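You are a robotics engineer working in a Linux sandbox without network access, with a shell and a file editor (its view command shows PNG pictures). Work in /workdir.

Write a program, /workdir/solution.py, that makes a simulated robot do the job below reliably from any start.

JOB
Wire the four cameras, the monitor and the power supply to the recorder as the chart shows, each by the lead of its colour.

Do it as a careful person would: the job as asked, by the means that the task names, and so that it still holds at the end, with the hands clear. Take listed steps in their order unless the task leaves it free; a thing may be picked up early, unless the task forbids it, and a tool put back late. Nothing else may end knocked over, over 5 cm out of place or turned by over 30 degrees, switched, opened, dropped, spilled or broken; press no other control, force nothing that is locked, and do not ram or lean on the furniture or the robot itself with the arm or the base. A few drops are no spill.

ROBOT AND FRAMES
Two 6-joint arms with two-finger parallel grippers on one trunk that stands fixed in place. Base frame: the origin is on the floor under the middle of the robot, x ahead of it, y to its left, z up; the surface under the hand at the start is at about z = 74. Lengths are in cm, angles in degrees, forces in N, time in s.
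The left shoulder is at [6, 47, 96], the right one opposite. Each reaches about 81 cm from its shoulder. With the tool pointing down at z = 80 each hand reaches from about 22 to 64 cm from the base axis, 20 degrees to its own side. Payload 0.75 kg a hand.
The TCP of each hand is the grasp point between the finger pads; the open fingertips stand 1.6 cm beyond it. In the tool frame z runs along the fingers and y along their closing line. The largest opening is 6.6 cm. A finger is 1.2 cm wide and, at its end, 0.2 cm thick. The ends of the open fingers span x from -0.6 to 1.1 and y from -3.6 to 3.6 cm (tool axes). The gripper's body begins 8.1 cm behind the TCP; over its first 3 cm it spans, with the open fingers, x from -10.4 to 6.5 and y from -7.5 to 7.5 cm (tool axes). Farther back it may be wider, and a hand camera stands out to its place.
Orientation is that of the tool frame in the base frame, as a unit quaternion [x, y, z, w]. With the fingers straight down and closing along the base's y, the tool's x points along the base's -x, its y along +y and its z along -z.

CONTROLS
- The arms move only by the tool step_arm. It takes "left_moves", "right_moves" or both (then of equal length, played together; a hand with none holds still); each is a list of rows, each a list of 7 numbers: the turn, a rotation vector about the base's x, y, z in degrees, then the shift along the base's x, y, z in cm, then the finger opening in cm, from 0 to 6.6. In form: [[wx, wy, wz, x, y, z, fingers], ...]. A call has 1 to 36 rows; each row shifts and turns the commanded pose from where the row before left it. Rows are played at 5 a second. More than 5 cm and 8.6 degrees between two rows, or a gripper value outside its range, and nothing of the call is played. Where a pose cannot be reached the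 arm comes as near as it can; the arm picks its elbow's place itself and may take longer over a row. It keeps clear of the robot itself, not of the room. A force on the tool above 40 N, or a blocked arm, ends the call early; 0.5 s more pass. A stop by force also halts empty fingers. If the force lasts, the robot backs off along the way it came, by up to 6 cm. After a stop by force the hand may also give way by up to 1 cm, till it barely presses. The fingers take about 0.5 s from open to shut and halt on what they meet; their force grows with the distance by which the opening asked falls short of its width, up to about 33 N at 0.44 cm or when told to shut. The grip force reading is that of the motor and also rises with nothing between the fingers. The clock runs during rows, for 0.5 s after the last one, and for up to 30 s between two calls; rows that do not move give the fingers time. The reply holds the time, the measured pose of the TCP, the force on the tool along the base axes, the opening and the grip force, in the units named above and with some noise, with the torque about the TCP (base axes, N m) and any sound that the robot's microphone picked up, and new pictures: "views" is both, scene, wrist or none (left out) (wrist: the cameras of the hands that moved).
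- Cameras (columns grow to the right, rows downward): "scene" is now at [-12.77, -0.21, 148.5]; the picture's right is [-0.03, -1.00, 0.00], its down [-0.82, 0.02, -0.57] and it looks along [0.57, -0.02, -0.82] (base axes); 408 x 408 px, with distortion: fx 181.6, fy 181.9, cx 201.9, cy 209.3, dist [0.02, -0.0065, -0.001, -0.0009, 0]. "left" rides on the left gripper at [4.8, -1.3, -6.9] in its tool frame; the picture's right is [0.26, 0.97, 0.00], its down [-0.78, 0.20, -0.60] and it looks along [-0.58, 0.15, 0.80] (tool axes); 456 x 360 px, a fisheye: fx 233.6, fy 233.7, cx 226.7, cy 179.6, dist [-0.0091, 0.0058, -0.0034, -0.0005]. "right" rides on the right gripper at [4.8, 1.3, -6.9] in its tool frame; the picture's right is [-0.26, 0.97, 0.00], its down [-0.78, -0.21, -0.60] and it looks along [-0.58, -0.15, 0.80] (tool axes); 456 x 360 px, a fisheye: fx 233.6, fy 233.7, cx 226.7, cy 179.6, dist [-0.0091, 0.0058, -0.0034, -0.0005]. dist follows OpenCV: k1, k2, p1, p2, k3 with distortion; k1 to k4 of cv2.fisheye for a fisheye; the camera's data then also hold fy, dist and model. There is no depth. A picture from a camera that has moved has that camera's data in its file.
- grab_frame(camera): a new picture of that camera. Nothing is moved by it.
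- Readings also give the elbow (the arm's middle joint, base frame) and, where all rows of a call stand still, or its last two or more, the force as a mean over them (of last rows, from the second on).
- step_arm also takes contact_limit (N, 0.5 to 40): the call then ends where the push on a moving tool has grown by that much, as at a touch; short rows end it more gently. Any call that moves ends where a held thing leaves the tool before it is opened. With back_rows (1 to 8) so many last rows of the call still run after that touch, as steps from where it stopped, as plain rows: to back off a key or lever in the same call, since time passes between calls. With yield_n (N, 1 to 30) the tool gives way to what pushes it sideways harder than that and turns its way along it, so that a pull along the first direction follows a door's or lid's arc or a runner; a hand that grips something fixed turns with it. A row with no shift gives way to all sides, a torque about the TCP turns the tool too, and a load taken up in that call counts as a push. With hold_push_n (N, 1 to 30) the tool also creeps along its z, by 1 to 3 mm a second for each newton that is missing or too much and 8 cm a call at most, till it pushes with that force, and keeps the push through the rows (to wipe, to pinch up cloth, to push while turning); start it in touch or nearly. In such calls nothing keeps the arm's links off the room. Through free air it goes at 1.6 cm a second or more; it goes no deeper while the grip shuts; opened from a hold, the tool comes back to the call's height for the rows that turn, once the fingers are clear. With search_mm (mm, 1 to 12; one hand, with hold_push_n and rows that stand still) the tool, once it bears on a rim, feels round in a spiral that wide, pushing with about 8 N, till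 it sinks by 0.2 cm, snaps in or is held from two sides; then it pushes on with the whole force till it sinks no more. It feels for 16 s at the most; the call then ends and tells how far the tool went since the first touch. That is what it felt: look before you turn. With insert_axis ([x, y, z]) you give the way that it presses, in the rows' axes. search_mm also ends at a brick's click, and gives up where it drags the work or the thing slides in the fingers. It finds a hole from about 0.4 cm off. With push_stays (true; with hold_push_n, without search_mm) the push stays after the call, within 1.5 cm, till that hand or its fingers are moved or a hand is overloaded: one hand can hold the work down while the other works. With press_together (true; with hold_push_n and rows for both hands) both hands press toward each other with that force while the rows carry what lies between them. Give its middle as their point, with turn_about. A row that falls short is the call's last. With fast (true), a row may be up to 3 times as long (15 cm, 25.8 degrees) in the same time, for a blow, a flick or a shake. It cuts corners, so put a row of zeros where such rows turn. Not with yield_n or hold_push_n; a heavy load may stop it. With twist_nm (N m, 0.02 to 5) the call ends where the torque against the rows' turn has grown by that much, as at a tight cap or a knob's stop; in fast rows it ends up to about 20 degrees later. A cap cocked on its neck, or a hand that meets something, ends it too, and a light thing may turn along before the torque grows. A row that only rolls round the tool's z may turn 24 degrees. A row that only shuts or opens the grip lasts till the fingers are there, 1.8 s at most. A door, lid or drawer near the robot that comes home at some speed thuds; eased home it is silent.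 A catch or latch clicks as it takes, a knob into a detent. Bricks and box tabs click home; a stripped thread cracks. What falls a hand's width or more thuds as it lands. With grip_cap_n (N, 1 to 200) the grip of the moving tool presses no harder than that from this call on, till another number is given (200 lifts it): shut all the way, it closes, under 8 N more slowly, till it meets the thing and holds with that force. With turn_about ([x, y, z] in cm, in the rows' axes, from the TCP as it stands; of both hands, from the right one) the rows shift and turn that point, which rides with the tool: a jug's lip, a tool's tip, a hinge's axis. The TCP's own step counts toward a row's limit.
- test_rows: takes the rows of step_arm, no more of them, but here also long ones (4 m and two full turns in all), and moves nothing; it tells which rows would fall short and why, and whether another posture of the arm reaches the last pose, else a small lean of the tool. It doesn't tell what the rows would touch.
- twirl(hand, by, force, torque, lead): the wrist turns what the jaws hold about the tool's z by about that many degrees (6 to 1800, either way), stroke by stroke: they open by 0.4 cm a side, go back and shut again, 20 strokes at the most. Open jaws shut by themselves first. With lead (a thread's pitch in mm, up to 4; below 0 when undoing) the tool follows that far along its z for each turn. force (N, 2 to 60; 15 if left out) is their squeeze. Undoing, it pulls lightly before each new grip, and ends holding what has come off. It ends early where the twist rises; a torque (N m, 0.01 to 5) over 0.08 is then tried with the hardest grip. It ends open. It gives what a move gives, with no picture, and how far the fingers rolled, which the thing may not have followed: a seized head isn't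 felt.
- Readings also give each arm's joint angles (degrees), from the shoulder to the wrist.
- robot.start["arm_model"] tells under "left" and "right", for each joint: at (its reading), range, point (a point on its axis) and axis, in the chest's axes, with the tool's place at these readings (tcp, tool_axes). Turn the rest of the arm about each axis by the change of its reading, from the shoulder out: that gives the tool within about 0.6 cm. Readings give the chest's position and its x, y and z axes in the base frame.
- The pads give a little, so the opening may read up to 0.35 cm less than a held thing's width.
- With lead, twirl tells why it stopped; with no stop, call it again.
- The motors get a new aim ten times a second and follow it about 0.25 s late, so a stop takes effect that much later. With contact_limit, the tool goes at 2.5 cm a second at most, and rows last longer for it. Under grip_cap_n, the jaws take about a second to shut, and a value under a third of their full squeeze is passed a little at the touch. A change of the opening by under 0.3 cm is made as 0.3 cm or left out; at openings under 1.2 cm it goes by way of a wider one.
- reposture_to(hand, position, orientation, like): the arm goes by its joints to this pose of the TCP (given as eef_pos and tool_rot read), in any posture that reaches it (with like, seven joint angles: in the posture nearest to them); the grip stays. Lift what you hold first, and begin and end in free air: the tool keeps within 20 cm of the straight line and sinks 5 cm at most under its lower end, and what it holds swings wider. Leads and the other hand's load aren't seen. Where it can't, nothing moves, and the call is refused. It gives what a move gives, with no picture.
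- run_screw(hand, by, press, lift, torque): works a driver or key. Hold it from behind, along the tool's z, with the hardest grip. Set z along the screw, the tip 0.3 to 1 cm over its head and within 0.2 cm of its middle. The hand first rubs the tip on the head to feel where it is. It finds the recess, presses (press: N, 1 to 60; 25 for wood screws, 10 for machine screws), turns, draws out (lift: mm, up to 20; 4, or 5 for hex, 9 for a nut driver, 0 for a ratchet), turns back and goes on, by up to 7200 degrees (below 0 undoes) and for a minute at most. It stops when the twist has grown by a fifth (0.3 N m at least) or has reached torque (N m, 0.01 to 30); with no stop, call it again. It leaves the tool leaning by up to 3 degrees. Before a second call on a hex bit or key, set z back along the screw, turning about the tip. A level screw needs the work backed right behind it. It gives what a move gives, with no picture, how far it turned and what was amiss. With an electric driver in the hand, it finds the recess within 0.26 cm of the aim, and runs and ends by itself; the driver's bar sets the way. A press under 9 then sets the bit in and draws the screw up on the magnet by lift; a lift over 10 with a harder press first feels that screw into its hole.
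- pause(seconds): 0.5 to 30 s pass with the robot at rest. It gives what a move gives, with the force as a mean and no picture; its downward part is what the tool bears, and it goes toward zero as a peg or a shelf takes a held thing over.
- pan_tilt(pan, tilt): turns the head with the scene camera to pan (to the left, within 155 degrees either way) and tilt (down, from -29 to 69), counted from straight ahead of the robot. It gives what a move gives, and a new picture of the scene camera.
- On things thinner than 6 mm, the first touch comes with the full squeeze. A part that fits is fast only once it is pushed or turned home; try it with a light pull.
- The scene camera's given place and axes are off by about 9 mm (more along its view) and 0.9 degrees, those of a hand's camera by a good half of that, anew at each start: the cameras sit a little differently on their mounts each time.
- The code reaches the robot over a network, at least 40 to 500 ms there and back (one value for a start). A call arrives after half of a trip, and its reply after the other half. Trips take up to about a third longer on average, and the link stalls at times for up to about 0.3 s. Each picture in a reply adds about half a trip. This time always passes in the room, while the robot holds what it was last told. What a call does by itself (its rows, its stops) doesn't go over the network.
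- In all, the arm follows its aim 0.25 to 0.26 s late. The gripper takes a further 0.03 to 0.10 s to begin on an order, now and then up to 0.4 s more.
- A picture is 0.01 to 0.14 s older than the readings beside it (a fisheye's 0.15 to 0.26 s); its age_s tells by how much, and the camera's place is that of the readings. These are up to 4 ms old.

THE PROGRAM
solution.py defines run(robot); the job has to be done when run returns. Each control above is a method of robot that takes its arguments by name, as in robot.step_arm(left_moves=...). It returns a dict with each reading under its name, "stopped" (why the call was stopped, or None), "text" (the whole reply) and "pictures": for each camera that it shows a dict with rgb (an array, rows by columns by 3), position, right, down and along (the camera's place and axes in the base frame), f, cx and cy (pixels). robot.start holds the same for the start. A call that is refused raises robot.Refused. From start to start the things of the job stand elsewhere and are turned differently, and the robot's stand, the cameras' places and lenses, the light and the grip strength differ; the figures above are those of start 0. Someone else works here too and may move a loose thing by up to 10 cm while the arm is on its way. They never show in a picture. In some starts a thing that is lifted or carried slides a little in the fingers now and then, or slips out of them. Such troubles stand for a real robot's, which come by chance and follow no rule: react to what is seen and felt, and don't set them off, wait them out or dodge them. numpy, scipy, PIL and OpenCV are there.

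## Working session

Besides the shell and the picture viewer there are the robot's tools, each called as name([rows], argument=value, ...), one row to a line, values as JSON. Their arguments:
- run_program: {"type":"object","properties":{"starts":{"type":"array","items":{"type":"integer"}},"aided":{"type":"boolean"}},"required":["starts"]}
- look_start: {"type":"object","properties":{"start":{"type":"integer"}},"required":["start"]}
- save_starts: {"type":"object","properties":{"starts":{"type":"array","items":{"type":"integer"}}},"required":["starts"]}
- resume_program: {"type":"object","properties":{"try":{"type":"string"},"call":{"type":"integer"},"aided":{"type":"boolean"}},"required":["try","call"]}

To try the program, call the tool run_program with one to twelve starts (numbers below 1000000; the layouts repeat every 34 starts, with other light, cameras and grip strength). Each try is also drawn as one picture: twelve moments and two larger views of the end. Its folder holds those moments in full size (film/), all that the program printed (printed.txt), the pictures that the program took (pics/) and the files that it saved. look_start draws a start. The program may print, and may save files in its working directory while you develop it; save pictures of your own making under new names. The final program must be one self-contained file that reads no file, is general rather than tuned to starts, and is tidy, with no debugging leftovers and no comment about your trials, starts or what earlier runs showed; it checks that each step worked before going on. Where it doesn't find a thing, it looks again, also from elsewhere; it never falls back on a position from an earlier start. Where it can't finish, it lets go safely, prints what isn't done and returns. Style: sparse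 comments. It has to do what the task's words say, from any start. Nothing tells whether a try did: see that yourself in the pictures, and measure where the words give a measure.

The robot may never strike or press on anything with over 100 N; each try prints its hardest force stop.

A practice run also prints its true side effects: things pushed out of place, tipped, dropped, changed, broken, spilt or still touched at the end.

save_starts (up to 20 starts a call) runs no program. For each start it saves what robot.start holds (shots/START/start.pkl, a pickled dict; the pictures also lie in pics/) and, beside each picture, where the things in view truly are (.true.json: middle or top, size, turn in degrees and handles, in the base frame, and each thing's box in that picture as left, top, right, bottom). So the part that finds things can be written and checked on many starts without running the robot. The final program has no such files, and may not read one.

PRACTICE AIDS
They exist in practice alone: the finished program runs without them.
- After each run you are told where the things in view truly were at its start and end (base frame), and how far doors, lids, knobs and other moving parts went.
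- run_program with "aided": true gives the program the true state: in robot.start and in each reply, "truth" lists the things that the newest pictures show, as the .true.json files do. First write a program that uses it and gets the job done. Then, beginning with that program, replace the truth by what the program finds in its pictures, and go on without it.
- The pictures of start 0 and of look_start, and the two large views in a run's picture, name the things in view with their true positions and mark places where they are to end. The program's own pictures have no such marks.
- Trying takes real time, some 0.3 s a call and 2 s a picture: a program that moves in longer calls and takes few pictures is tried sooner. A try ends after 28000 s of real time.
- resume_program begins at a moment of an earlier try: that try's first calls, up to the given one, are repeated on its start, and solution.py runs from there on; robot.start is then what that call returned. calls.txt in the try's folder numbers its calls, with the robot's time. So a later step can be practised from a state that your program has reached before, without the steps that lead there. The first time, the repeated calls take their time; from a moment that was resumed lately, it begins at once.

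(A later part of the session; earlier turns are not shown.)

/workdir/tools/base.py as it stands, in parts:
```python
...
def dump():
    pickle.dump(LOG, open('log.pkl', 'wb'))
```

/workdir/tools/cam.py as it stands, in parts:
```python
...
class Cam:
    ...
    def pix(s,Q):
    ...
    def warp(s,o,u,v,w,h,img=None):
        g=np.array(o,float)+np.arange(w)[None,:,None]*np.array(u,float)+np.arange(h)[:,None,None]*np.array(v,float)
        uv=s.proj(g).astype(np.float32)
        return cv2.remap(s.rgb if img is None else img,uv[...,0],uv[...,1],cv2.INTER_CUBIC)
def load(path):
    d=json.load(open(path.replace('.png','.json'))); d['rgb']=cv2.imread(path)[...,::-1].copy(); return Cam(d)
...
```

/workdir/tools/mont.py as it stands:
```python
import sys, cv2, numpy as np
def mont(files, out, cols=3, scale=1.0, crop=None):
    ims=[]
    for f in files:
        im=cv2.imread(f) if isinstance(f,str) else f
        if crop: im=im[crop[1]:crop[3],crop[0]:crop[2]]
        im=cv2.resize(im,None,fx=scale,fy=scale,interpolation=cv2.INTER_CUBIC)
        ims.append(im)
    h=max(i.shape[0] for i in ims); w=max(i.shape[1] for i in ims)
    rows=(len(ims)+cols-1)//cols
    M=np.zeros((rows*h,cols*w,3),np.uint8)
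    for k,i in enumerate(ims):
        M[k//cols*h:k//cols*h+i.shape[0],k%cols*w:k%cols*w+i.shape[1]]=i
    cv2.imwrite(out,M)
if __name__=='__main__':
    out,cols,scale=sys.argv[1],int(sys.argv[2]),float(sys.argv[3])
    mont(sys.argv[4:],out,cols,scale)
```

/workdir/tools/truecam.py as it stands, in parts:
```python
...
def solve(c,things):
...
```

View /workdir/v/a.png

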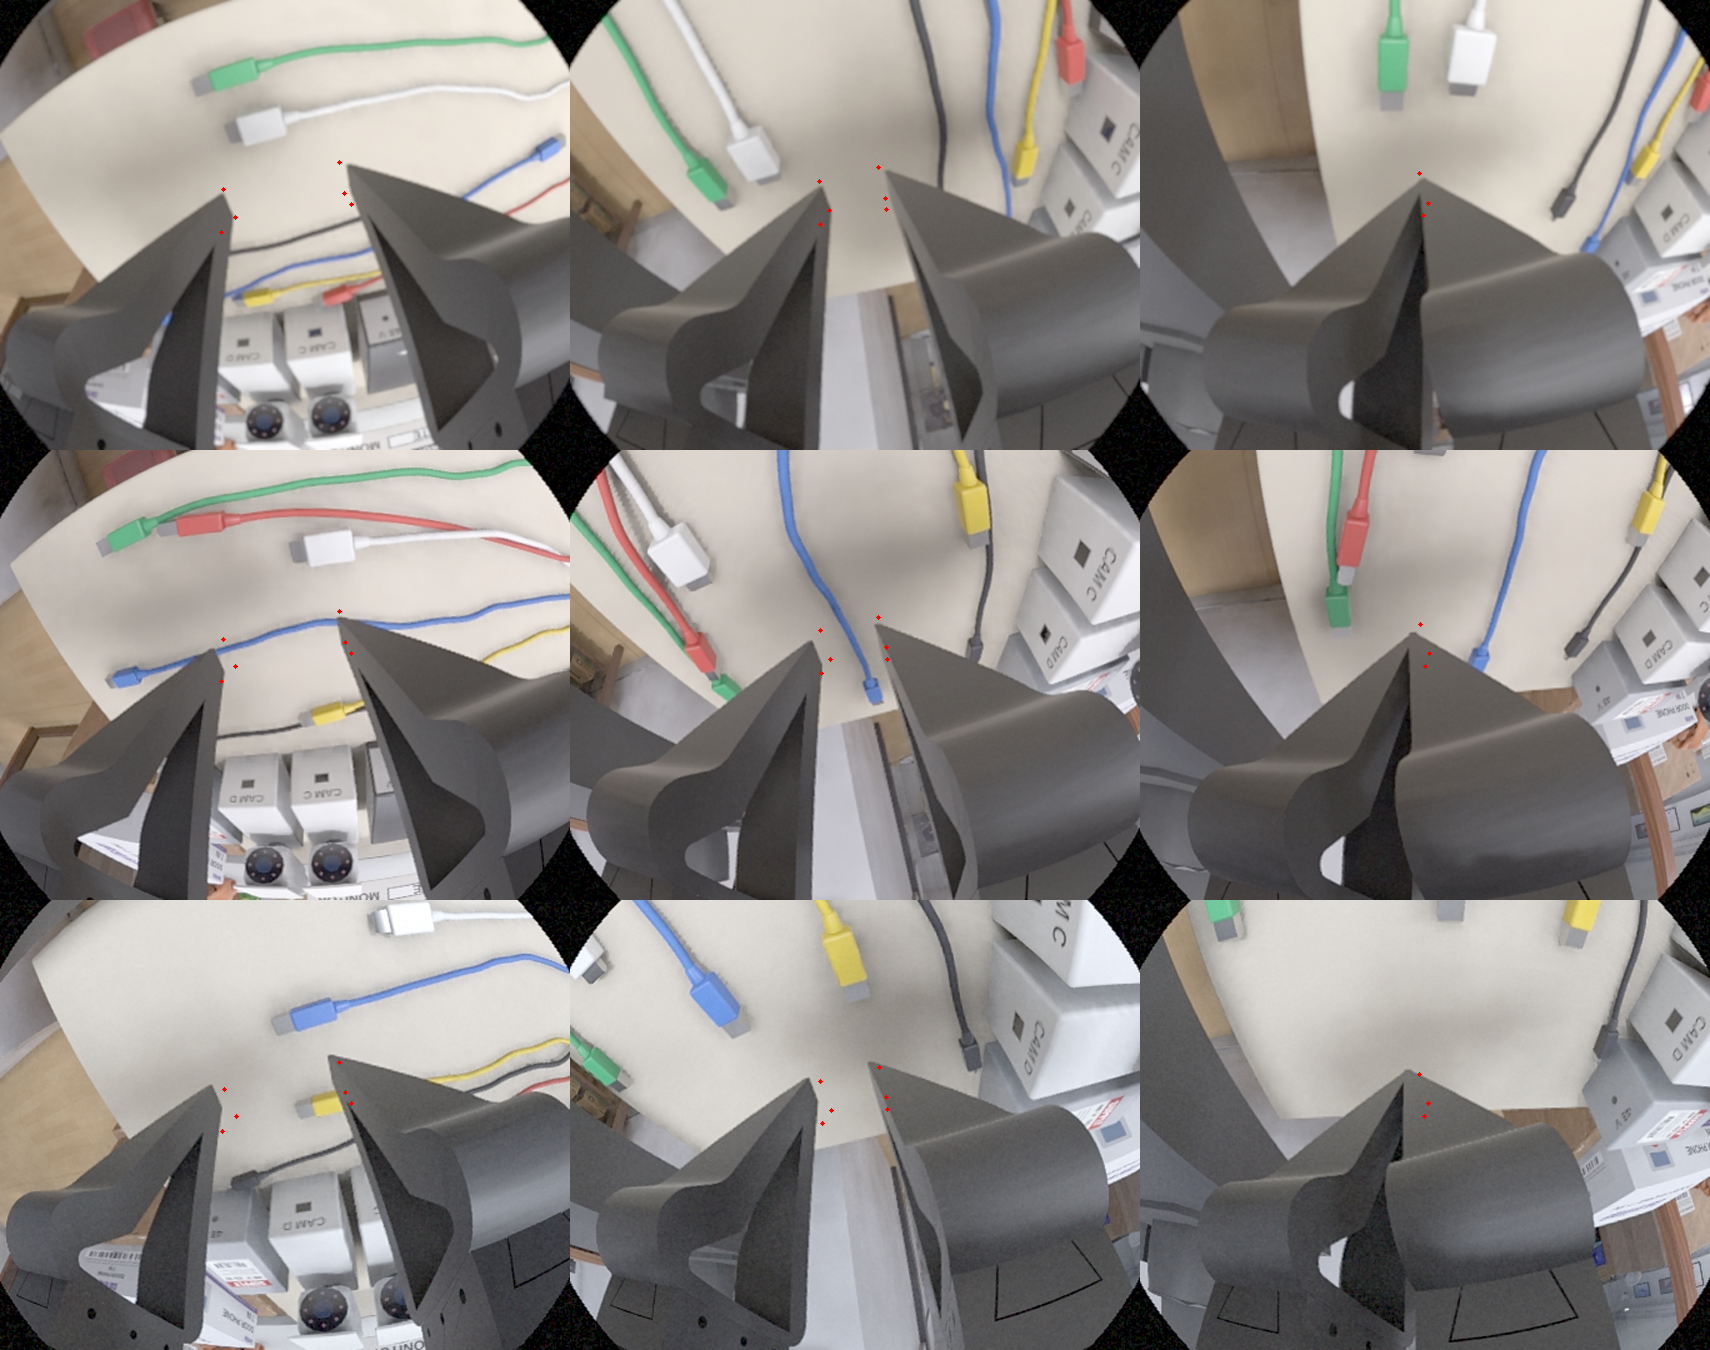

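```bash
cd /workdir; cat > tools/fit.py <<'E'
import sys; sys.path.insert(0,'/workdir/tools')
from cam import *
def rv(w): return Rot.from_rotvec(np.radians(w)).as_matrix()
def seg(a,b,n,step=0.25,trim=0.12):
    a,b=np.array(a,float),np.array(b,float); L=np.linalg.norm(b-a); k=max(1,int(round((L-2*trim)/step))+1)
    s=(trim+(L-2*trim)*np.linspace(0,1,k))/L if k>1 else np.array([.5])
    return np.c_[a+s[:,None]*(b-a),np.tile((b-a)/L,(k,1)),np.tile(n,(k,1))]
def rect(y,z,w,h,sign,step=0.25,trim=0.15):
    c=lambda i,j:(0,y+i*w/2,z+j*h/2)
    return [seg(c(-1,1),c(1,1),(0,0,sign),step,trim),seg(c(-1,-1),c(1,-1),(0,0,-sign),step,trim),seg(c(1,-1),c(1,1),(0,sign,0),step,trim),seg(c(-1,-1),c(-1,1),(0,-sign,0),step,trim)]
def ring(y,z,r):
    a=np.arange(10)*np.pi/5; n=np.c_[0*a,np.cos(a),np.sin(a)]
    return [np.c_[[0,y,z]+r*n,np.c_[0*a,-np.sin(a),np.cos(a)],n]]
PAR=dict(pM=32.3,pA=23.9,pB=16.4,pv=9.35,p1=5.4,p2=1.8,p3=-1.8,p4=-5.4,pw=-9.35,pC=-16.4,pD=-23.9,pS=-32.3,z=3.5,rw=1.3,rh=.95,hw=1.54,hh=.58,r=.34,lo=.85,hi=6.0,W=22.9,Mw=6.5,Sw=6.6)
def row_model(q=PAR,ref=PAR):
    E=[]
    for k in 'AB1234CD': E+=rect(q['p'+k],q['z'],q['rw'],q['rh'],1,.25)
    for k in 'Mv': E+=rect(q['p'+k],q['z'],q['hw'],q['hh'],1,.25)
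    for k in 'wS': E+=ring(q['p'+k],q['z'],q['r'])
    E+=rect(0,(q['lo']+q['hi'])/2,q['W'],q['hi']-q['lo'],-1,.8,.3)+rect(q['pM'],(q['lo']+q['hi'])/2,q['Mw'],q['hi']-q['lo'],-1,.6,.3)
    E+=[seg((0,-11.5,0),(0,11.5,0),(0,0,-1),.8,.3),seg((0,29,0),(0,35.6,0),(0,0,-1),.6,.3),seg((0,-29,0),(0,-35.6,0),(0,0,-1),.6,.3)]
    for k in 'ABCD': E+=[seg((0,ref['p'+k]-3,6.2),(0,ref['p'+k]+3,6.2),(0,0,1),.8,.4)]
    return np.vstack(E)
def samp(img,uv):
    sh=uv.shape[:-1]; m=uv.reshape(-1,2).astype(np.float32); n=len(m); pad=-n%1024
    m=np.r_[m,np.zeros((pad,2),np.float32)].reshape(-1,1024,2)
    o=cv2.remap(img,m,None,cv2.INTER_LINEAR,borderMode=cv2.BORDER_CONSTANT)
    return o.reshape((-1,)+img.shape[2:])[:n].reshape(sh+img.shape[2:])
def normals(c,Q):
    uv=c.pix(Q[:,:3]); t=c.pix(Q[:,:3]+.01*Q[:,3:6])-uv; t/=np.linalg.norm(t,axis=1,keepdims=True)+1e-12
    n=t[:,::-1]*[1,-1]; s=np.sign(((c.pix(Q[:,:3]+.01*Q[:,6:9])-uv)*n).sum(1))
    return uv,t,n*s[:,None]
def tf(E,R,p): return np.c_[E[:,:3]@R.T+p,E[:,3:6]@R.T,E[:,6:9]@R.T]
def prep(c):
    c.g=c.rgb.astype(np.float32).mean(2)
    yy,xx=np.mgrid[:c.g.shape[0],:c.g.shape[1]]
    c.ok=((np.hypot(xx-c.c[0],yy-c.c[1])<235)&(xx>2)&(yy>2)&(xx<c.g.shape[1]-3)&(yy<c.g.shape[0]-3)).astype(np.float32)
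def coarse(c,f,x0,sd,rng,n=2500):
    uv,t,nn=normals(c,f(x0)); keep=samp(c.ok,uv)>.5
    uv,nn=uv[keep],nn[keep]
    if len(uv)<30: return x0,0
    best=x0[None]; 
    for sig,k in ((3.,1.),(2.,.35),(1.3,.15),(1.,.06)):
        g=cv2.GaussianBlur(np.log(c.g+12),(0,0),sig)
        G=np.dstack([cv2.Sobel(g,cv2.CV_32F,1,0),cv2.Sobel(g,cv2.CV_32F,0,1)])*sig/8
        G=G/np.sqrt((G**2).sum(2,keepdims=True)+.05**2)*c.ok[...,None]
        u0=c.pix(f(best[0])[keep,:3]); J=np.stack([(c.pix(f(best[0]+d)[keep,:3])-u0)/1e-2 for d in np.eye(len(x0))*1e-2])
        X=np.r_[best,best[rng.integers(len(best),size=n)]+rng.normal(size=(n,len(x0)))*sd*k]
        U=u0+np.tensordot(X-best[0],J,1)
        d=(samp(G,U)*nn).sum(-1); S=(np.maximum(d,0)**3).sum(1)-(((X-x0)/sd)**2).sum(1)*.5
        o=np.argsort(-S)[:30 if k==1 else 10]; best=X[o]
    return best[0],S[o[0]]/len(uv)
def measure(c,Q,r):
    uv,t,n=normals(c,Q); s=np.arange(-r-1.5,r+1.51,.5)
    U=uv[:,None,None]+s[None,:,None,None]*n[:,None,None]+np.array([-1,0,1])[None,None,:,None]*t[:,None,None]
    p=samp(c.g,U).mean(2); ok=samp(c.ok,U).min((1,2))>.9
    d=p[:,3:]+p[:,2:-1]-p[:,1:-2]-p[:,:-3]; lv=(p[:,3:]+p[:,:-3])/2+12; s=s[:-3]+.75
    pk=(d[:,1:-1]>=d[:,2:])&(d[:,1:-1]>d[:,:-2])&(d[:,1:-1]/lv[:,1:-1]>.12)
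    sc=np.where(pk,np.minimum(d[:,1:-1]/lv[:,1:-1],.6)*np.exp(-.5*(s[1:-1]/r)**2),0); i=sc.argmax(1)+1; a=np.arange(len(i))
    ok&=sc.max(1)>0
    l,m,h=d[a,i-1],d[a,i],d[a,i+1]; off=s[i]+.25*(l-h)/np.minimum(l-2*m+h,-1e-6)
    return uv+off[:,None]*n,n,ok
def refine(c,f,x,x0,sd,radii=(3,2,1.5,1.5)):
    for r in radii:
        m,n,ok=measure(c,f(x),r)
        for _ in range(3):
            e=((c.pix(f(x)[:,:3])-m)*n).sum(1); J=np.stack([(((c.pix(f(x+d)[:,:3])-m)*n).sum(1)-e)/1e-3 for d in np.eye(len(x))*1e-3],1)
            w=ok/(1+(e/(.25*r))**2)/.5**2
            H=J.T@(J*w[:,None])+np.diag(1/sd**2); x=x-np.linalg.solve(H,J.T@(w*e)+(x-x0)/sd**2)
    return x,H,(m,n,ok&(abs(e)<1),e)
def draw(c,Q,ok=None,s=2):
    im=cv2.resize(c.rgb,None,fx=s,fy=s,interpolation=cv2.INTER_CUBIC)
    for i,u in enumerate((c.pix(Q[:,:3])+.5)*s-.5):
        if abs(u).max()<3000: cv2.circle(im,(int(round(u[0])),int(round(u[1]))),1 if s>1.5 else 0,(0,255,0) if ok is None or ok[i] else (255,0,0),-1)
    return im
E
cat > /tmp/a.py <<'E'
import sys; sys.path.insert(0,'tools')
from fit import *
from mont import mont
np.set_printoptions(precision=2,suppress=True,linewidth=150)
E=row_model(); rng=np.random.default_rng(0)
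ROW={0:(50.2,-7),4:(50.2,-7),7:(45.5,-1),31:(50.5,7)}
out={}
for st in (0,4,7,31):
  L=pickle.load(open(f'runs/006_start{st}/log.pkl','rb')); ims=[]
  for h in ('left','right'):
    for k in (0,2,3,4,5,6,7,8,9,10,11,12,13):
        r=L[k][1]; c=Cam(r['pictures'][h]); prep(c); tcp=np.array(r[h+'_eef_pos'])
        o=np.r_[ROW[st],74]
        def f(x):
            R=rv(x[3:]); Rc=R@c.R; pc=tcp+x[:3]+R@(c.p-tcp)
            return tf(E,Rc.T,Rc.T@(o-pc))
        sd=np.array([1.5,2.5,.7,3,3,3]); x0=np.zeros(6)
        x,sc=coarse(c,f,x0,sd,rng,6000); x,H,(m,n,ok,e)=refine(c,f,x,x0,sd)
        out[st,h,k]=(x,H,ok.sum())
        if k in(2,3,4,5,6,7,8): print(st,h,k,x,'%.2f'%sc,ok.sum(),'%.2f'%e[ok].std(),np.sqrt(np.diag(np.linalg.inv(H))))
        ims.append(draw(c,f(x),ok,1)[...,::-1])
  mont(ims,f'v/r{st}.png',7,0.6)
pickle.dump(out,open('/tmp/poses.pkl','wb'))
E
time python3 /tmp/a.py
```

```text
0 left 2 [ 0.63  0.94 -0.12  0.3   1.33  0.84] 0.36 51 0.30 [0.49 0.14 0.15 0.32 1.1  0.64]
0 left 3 [ 0.53  0.75 -0.08  1.2   2.02  2.65] 0.46 73 0.24 [0.1  0.13 0.14 0.24 0.72 0.51]
0 left 4 [ 0.8   1.74 -0.94  1.6  -1.5   1.11] 0.32 78 0.50 [0.05 0.06 0.19 0.1  1.04 0.27]
0 left 5 [ 0.73  0.35 -0.02 -0.62  2.14  1.02] 0.55 80 0.29 [0.07 0.07 0.08 0.16 0.47 0.29]
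0 left 6 [ 1.11  0.66  0.07 -1.13  5.4  -1.51] 0.41 139 0.26 [0.04 0.03 0.05 0.08 0.32 0.13]
0 left 7 [-0.24  0.77 -0.18 -0.83  3.82  0.04] 0.59 62 0.27 [0.17 0.19 0.15 0.29 0.7  0.79]
0 left 8 [ 1.81  0.25  0.43 -0.99  2.07  0.38] 0.32 176 0.33 [0.08 0.02 0.1  0.04 0.48 0.07]
0 right 2 [-0.92  0.99 -0.61  2.33  1.65  2.11] 0.68 195 0.33 [0.09 0.05 0.1  0.08 0.4  0.14]
0 right 3 [-1.41  0.91 -0.88  1.93  2.56  1.65] 0.43 131 0.34 [0.06 0.04 0.17 0.06 0.71 0.13]
0 right 4 [-1.41  0.57 -1.54  1.15  1.55  1.91] 0.49 152 0.51 [0.03 0.03 0.19 0.04 0.87 0.09]
0 right 5 [-0.6   0.83 -0.54  2.53 -1.09  1.3 ] 0.48 180 0.42 [0.05 0.03 0.08 0.08 0.38 0.12]
0 right 6 [-0.34  0.82 -0.58  2.02 -2.85  0.95] 0.42 97 0.32 [0.08 0.04 0.11 0.11 0.57 0.17]
0 right 7 [-0.67  0.88 -1.    2.77  0.04  1.77] 0.62 130 0.41 [0.05 0.06 0.14 0.08 0.52 0.16]
0 right 8 [-0.29  0.79 -0.32  2.66 -2.56  1.16] 0.43 199 0.38 [0.04 0.04 0.11 0.06 0.43 0.1 ]
4 left 2 [-0.02 -0.78  0.3   1.29  0.65 -2.13] 0.57 101 0.34 [0.21 0.08 0.14 0.18 0.59 0.28]
4 left 3 [-0.61 -0.94 -0.06  1.71 -1.27 -1.44] 0.58 93 0.40 [0.1  0.08 0.18 0.12 0.83 0.27]
4 left 4 [-0.58 -0.73 -1.12  1.95 -5.59 -1.18] 0.44 109 0.37 [0.06 0.04 0.2  0.05 0.94 0.14]
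4 left 5 [-0.03 -1.09  0.25  0.99 -0.46 -0.95] 0.56 91 0.43 [0.07 0.06 0.1  0.13 0.52 0.21]
4 left 6 [ 0.11 -0.66  0.08  0.93 -0.8  -2.07] 0.37 133 0.43 [0.06 0.04 0.08 0.1  0.4  0.15]
4 left 7 [ 0.04 -1.36  0.33  1.45  1.13 -0.59] 0.63 75 0.34 [0.07 0.11 0.16 0.17 0.66 0.34]
4 left 8 [ 0.48 -0.67  0.68  0.65  1.05 -2.17] 0.35 171 0.33 [0.08 0.02 0.14 0.04 0.6  0.07]
4 right 2 [ 0.59  1.26 -0.81 -0.47 -2.53  2.75] 0.81 195 0.35 [0.09 0.05 0.1  0.08 0.41 0.13]
4 right 3 [ 0.19  1.47 -1.51 -0.19 -5.44  2.7 ] 0.57 146 0.37 [0.05 0.04 0.12 0.06 0.53 0.12]
4 right 4 [ 0.18  1.66 -0.91  0.61 -3.57  3.26] 0.59 162 0.44 [0.02 0.02 0.15 0.03 0.8  0.05]
4 right 5 [ 0.52  0.63 -0.44 -0.87 -1.38  0.96] 0.54 183 0.28 [0.04 0.02 0.07 0.04 0.37 0.05]
4 right 6 [ 0.33  1.25 -1.14 -2.56 -3.86  0.1 ] 0.38 77 0.36 [0.07 0.08 0.12 0.18 0.67 0.31]
4 right 7 [ 0.85  0.78 -0.91 -0.67 -4.31  2.24] 0.72 136 0.40 [0.05 0.05 0.11 0.08 0.47 0.14]
4 right 8 [ 0.06  0.89 -1.41 -0.99 -3.29  2.35] 0.46 198 0.41 [0.04 0.03 0.13 0.05 0.53 0.09]
7 left 2 [1.17 1.38 0.61 1.79 1.06 5.76] 0.64 92 0.32 [0.13 0.11 0.06 0.28 0.39 0.42]
7 left 3 [1.71 1.77 0.54 0.91 1.41 4.21] 0.53 98 0.36 [0.05 0.03 0.04 0.1  0.38 0.15]
7 left 4 [ 1.56  1.74  0.29  0.03 -2.83  4.24] 0.53 130 0.39 [0.03 0.02 0.04 0.04 0.39 0.07]
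7 left 5 [1.05 1.83 0.15 0.38 2.39 2.45] 0.45 74 0.47 [0.05 0.03 0.03 0.15 0.35 0.16]
7 left 6 [1.19 1.79 0.08 1.69 2.66 3.54] 0.49 193 0.39 [0.03 0.01 0.02 0.05 0.2  0.04]
7 left 7 [1.12 1.6  0.5  1.62 2.17 4.11] 0.66 97 0.34 [0.04 0.05 0.05 0.15 0.35 0.22]
7 left 8 [1.17 1.5  0.12 1.54 4.21 3.37] 0.30 161 0.31 [0.04 0.02 0.04 0.04 0.31 0.05]
7 right 2 [ 1.19  0.44 -0.43  0.94 -0.57 -1.8 ] 0.65 75 0.30 [0.13 0.06 0.08 0.2  0.49 0.24]
7 right 3 [ 1.21  0.44 -0.03  0.65  0.82 -2.01] 0.59 74 0.31 [0.05 0.03 0.05 0.1  0.43 0.16]
7 right 4 [ 1.22  0.49  0.13  1.01  1.99 -2.07] 0.58 106 0.27 [0.03 0.01 0.04 0.04 0.46 0.07]
7 right 5 [ 0.83  0.38 -0.32 -0.14  0.02 -2.4 ] 0.54 185 0.43 [0.02 0.01 0.02 0.05 0.21 0.04]
7 right 6 [ 0.84  0.54 -0.37  0.14  0.46 -2.09] 0.50 53 0.36 [0.06 0.04 0.04 0.16 0.38 0.17]
7 right 7 [ 1.07  0.4  -0.16 -0.45 -0.29 -2.3 ] 0.70 71 0.29 [0.05 0.04 0.07 0.12 0.48 0.16]
7 right 8 [ 0.33 -0.02 -0.53  1.41 -0.41 -0.03] 0.19 93 0.46 [0.05 0.03 0.06 0.07 0.4  0.11]
31 left 2 [ 0.65 -5.43  0.02 -0.09  2.48  4.21] 0.76 230 0.33 [0.06 0.04 0.07 0.07 0.31 0.11]
31 left 3 [ 0.75 -5.26  0.22  0.15  2.76  4.11] 0.52 172 0.36 [0.04 0.03 0.09 0.04 0.41 0.07]
31 left 4 [ 0.84 -5.14  0.07 -0.16  2.2   4.11] 0.65 242 0.39 [0.03 0.02 0.09 0.03 0.46 0.05]
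31 left 5 [ 3.19  3.66  0.25 -4.7  -0.09 -5.  ] 0.27 61 0.38 [0.06 0.07 0.06 0.14 0.43 0.19]
31 left 6 [-0.42 -1.37  0.16 -1.28  2.6   0.5 ] 0.33 129 0.39 [0.09 0.02 0.07 0.08 0.4  0.1 ]
31 left 7 [ 0.34 -5.8   0.16  0.64  2.85  3.86] 0.55 172 0.30 [0.05 0.03 0.1  0.06 0.39 0.1 ]
31 left 8 [ 0.32 -5.23  0.14  0.06  4.56  3.32] 0.48 187 0.23 [0.04 0.04 0.09 0.06 0.37 0.1 ]
31 right 2 [-0.04 -5.05 -0.92  0.33 -0.26  2.7 ] 0.62 62 0.25 [0.66 0.08 0.24 0.39 1.47 0.66]
31 right 3 [-0.03 -5.31 -1.29  0.7  -0.69  3.42] 0.43 60 0.36 [0.21 0.06 0.22 0.17 0.99 0.36]
31 right 4 [-0.4  -5.22 -0.24  0.28  4.91  2.51] 0.53 114 0.41 [0.07 0.04 0.16 0.07 0.8  0.17]
31 right 5 [-0.38 -5.43 -0.46  0.72  0.39  1.68] 0.40 124 0.30 [0.05 0.03 0.09 0.07 0.46 0.12]
31 right 6 [ 0.52 -0.11  0.39  2.67 -2.32  0.88] 0.28 29 0.48 [0.72 0.09 0.28 0.79 1.69 1.04]
31 right 7 [-0.13  1.29 -0.25 -2.12  0.63 -4.51] 0.29 22 0.36 [0.21 0.24 0.39 0.37 1.57 0.8 ]
31 right 8 [-0.05 -5.79 -0.56  0.68 -0.16  2.75] 0.18 92 0.33 [0.17 0.05 0.21 0.12 0.91 0.23]
real	0m24.147s
user	0m45.698s
sys	0m1.620s
```

View /workdir/v/r4.png

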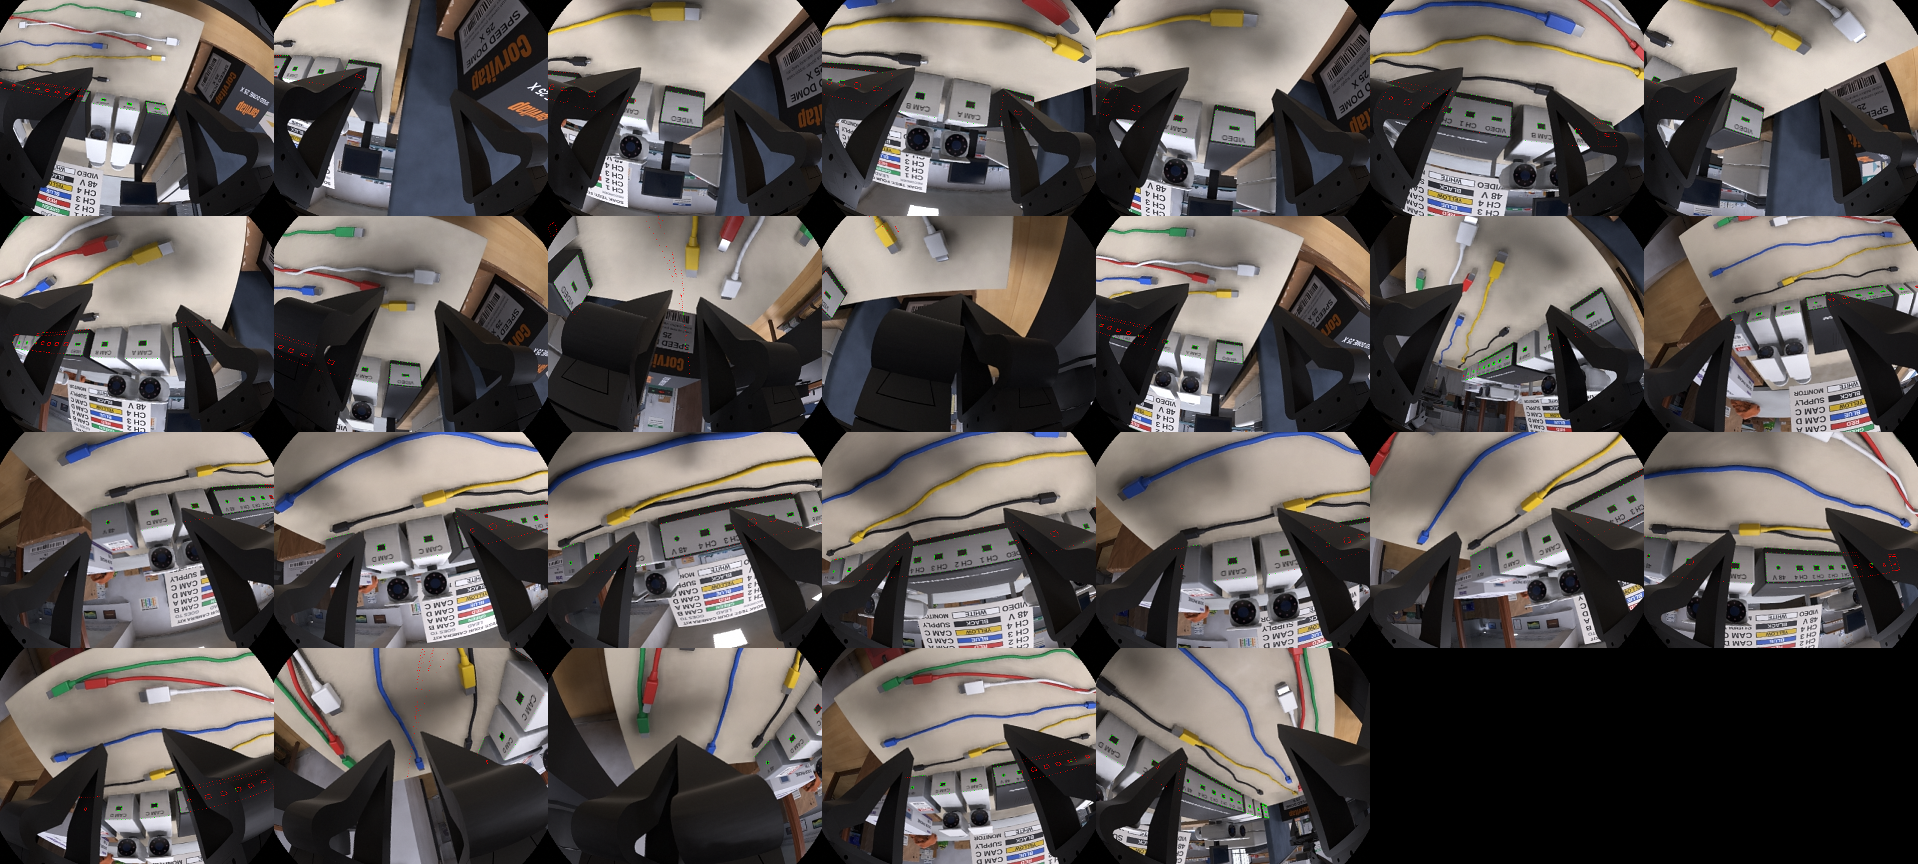

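```bash
cd /workdir; cat > /tmp/b.py <<'E'
import sys; sys.path.insert(0,'tools')
from fit import *
from mont import mont
np.set_printoptions(precision=2,suppress=True,linewidth=150)
ROW={0:(50.2,-7),4:(50.2,-7),7:(45.5,-1),31:(50.5,7)}
out=pickle.load(open('/tmp/poses.pkl','rb'))
def rowcam(st,h,k):
    r=pickle.load(open(f'runs/006_start{st}/log.pkl','rb'))[k][1]; c=Cam(r['pictures'][h]); tcp=np.array(r[h+'_eef_pos']); x=out[st,h,k][0]
    R=rv(x[3:]); c.R=R@c.R; c.p=tcp+x[:3]+R@(c.p-tcp)-np.r_[ROW[st],74]; return c
ims=[]
S=9
for st,h,k in [(0,'left',12),(0,'right',12),(7,'left',12),(7,'right',12)]:
  for z in (0,6.2):
    c=rowcam(st,h,k)
    im=c.warp([24,46,z],[0,-1/S,0],[-1/S,0,0],92*S,(56 if z==0 else 26)*S)
    for y in range(-45,46,5): cv2.line(im,(int((46-y)*S),0),(int((46-y)*S),600),(255,255,0) if y%10==0 else (0,255,255)) if 0 else None; cv2.putText(im,'|'+str(y),(int((46-y)*S)-1,10),0,0.35,(255,255,0))
    for x in range(-30,24,5): cv2.putText(im,'_'+str(x),(0,int((24-x)*S)),0,0.35,(255,255,0))
    ims.append(im[...,::-1])
mont([np.vstack(ims[i:i+2]) for i in range(0,8,2)],'v/a.png',2)
E
python3 /tmp/b.py
```

```text
(no output)
```

View /workdir/v/a.png

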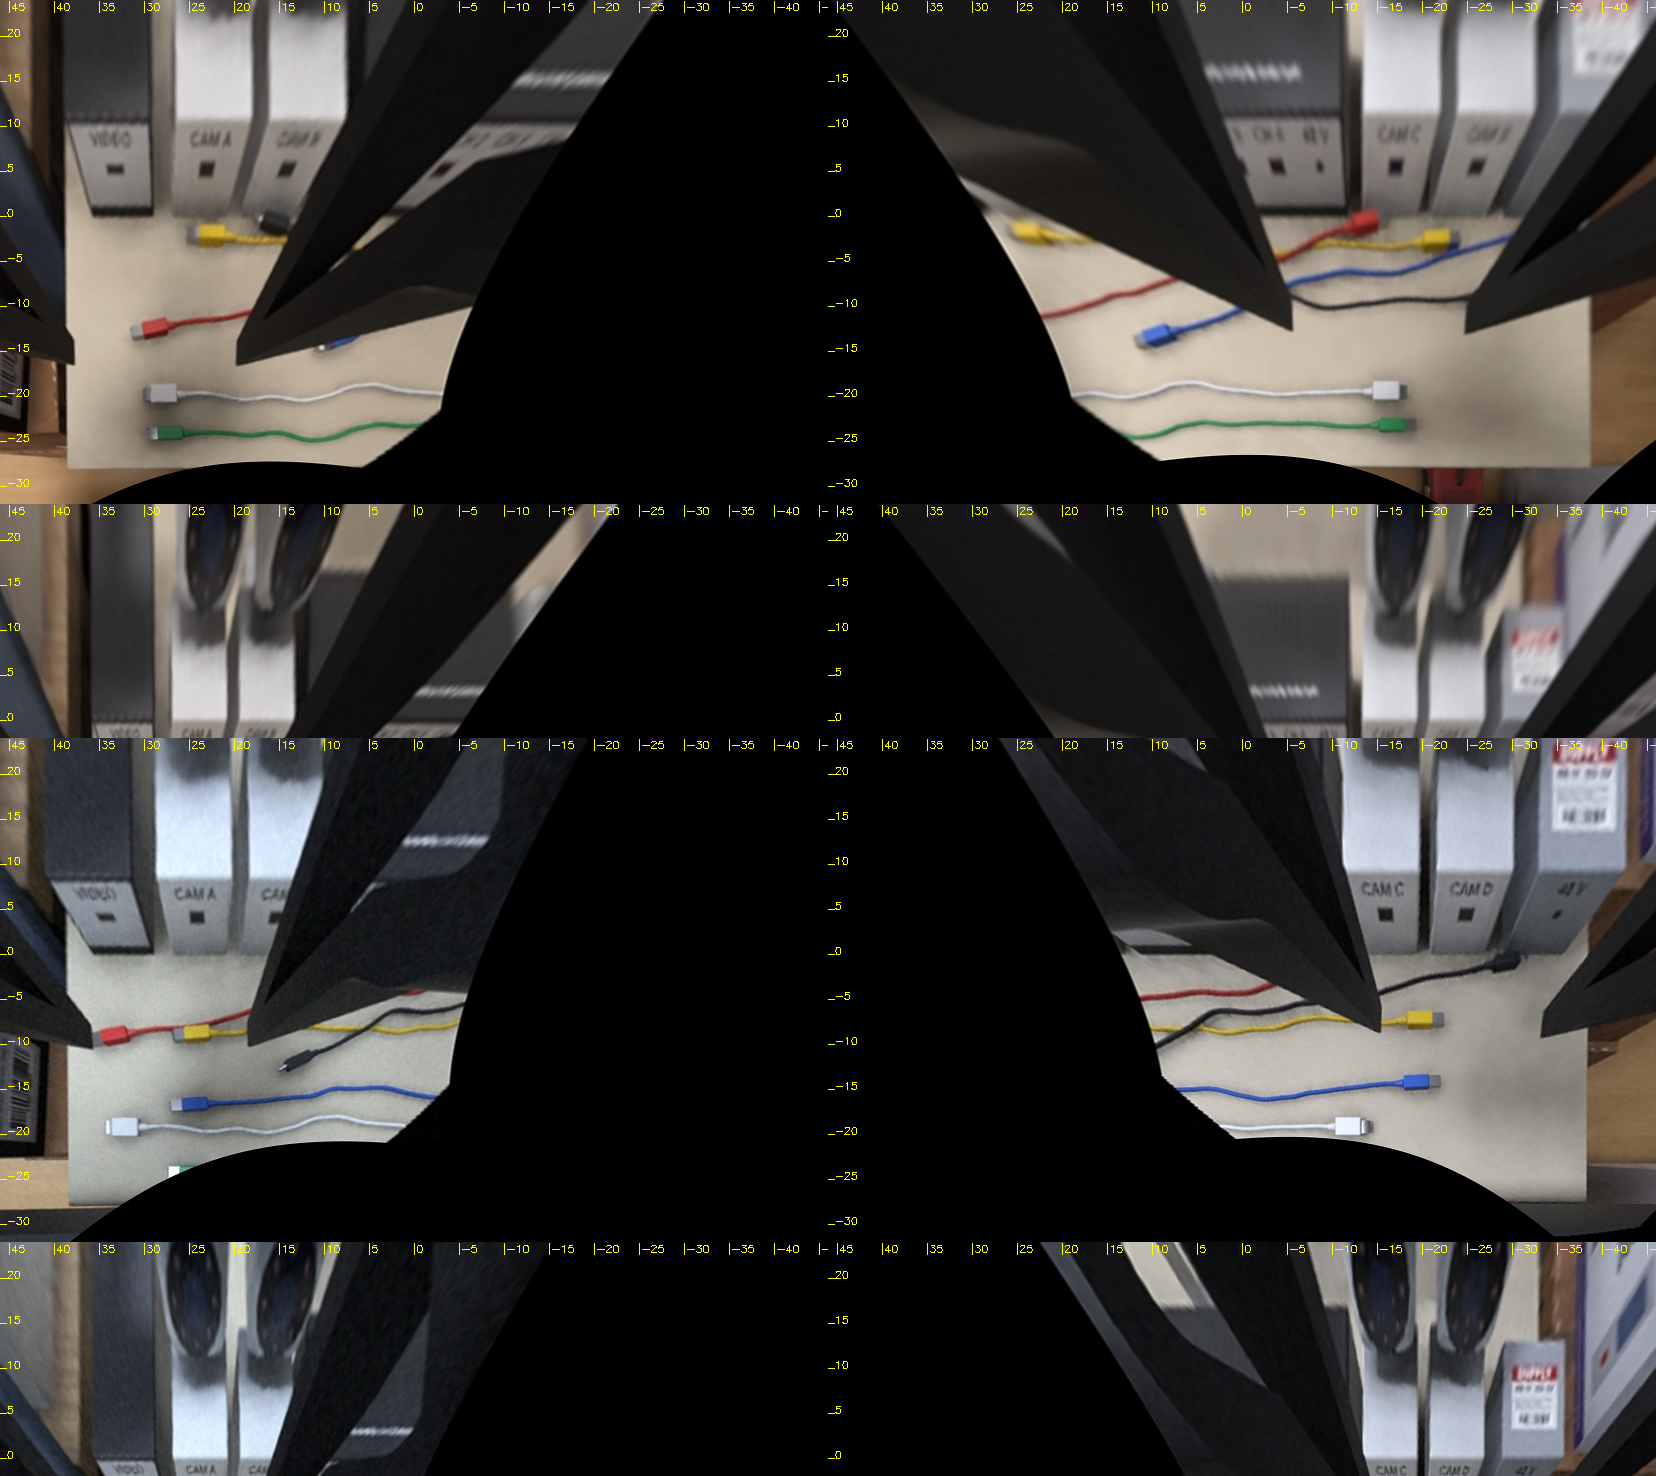

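```bash
cd /workdir; cat > /tmp/c.py <<'E'
exec(open('/tmp/b.py').read().split('ims=[]')[0])
ims=[];S=9
for st,h,k in [(0,'right',5),(0,'left',6),(7,'left',6),(4,'right',5),(4,'right',8),(7,'right',5),(0,'left',8),(7,'left',8)]:
    c=rowcam(st,h,k); print(c.p)
    im=c.warp([28,25,45],[0,-1/S,0],[0,0,-1/S],50*S,42*S)
    for y in range(-25,26,5): cv2.putText(im,'|'+str(y),(int((25-y)*S)-1,10),0,0.35,(255,255,0))
    for x in range(5,45,5): cv2.putText(im,'_'+str(x),(0,int((45-x)*S)),0,0.35,(255,255,0))
    ims.append(im[...,::-1])
mont(ims,'v/a.png',4)
E
python3 /tmp/c.py
```

```text
[-18.97   4.82  12.06]
[-16.6    9.01  13.61]
[-12.14   3.09  13.58]
[-17.8    4.67  12.62]
[-21.21 -16.62  10.21]
[-12.37  -0.95  12.4 ]
[-19.21  31.73  13.2 ]
[-14.89  26.41  13.19]
```

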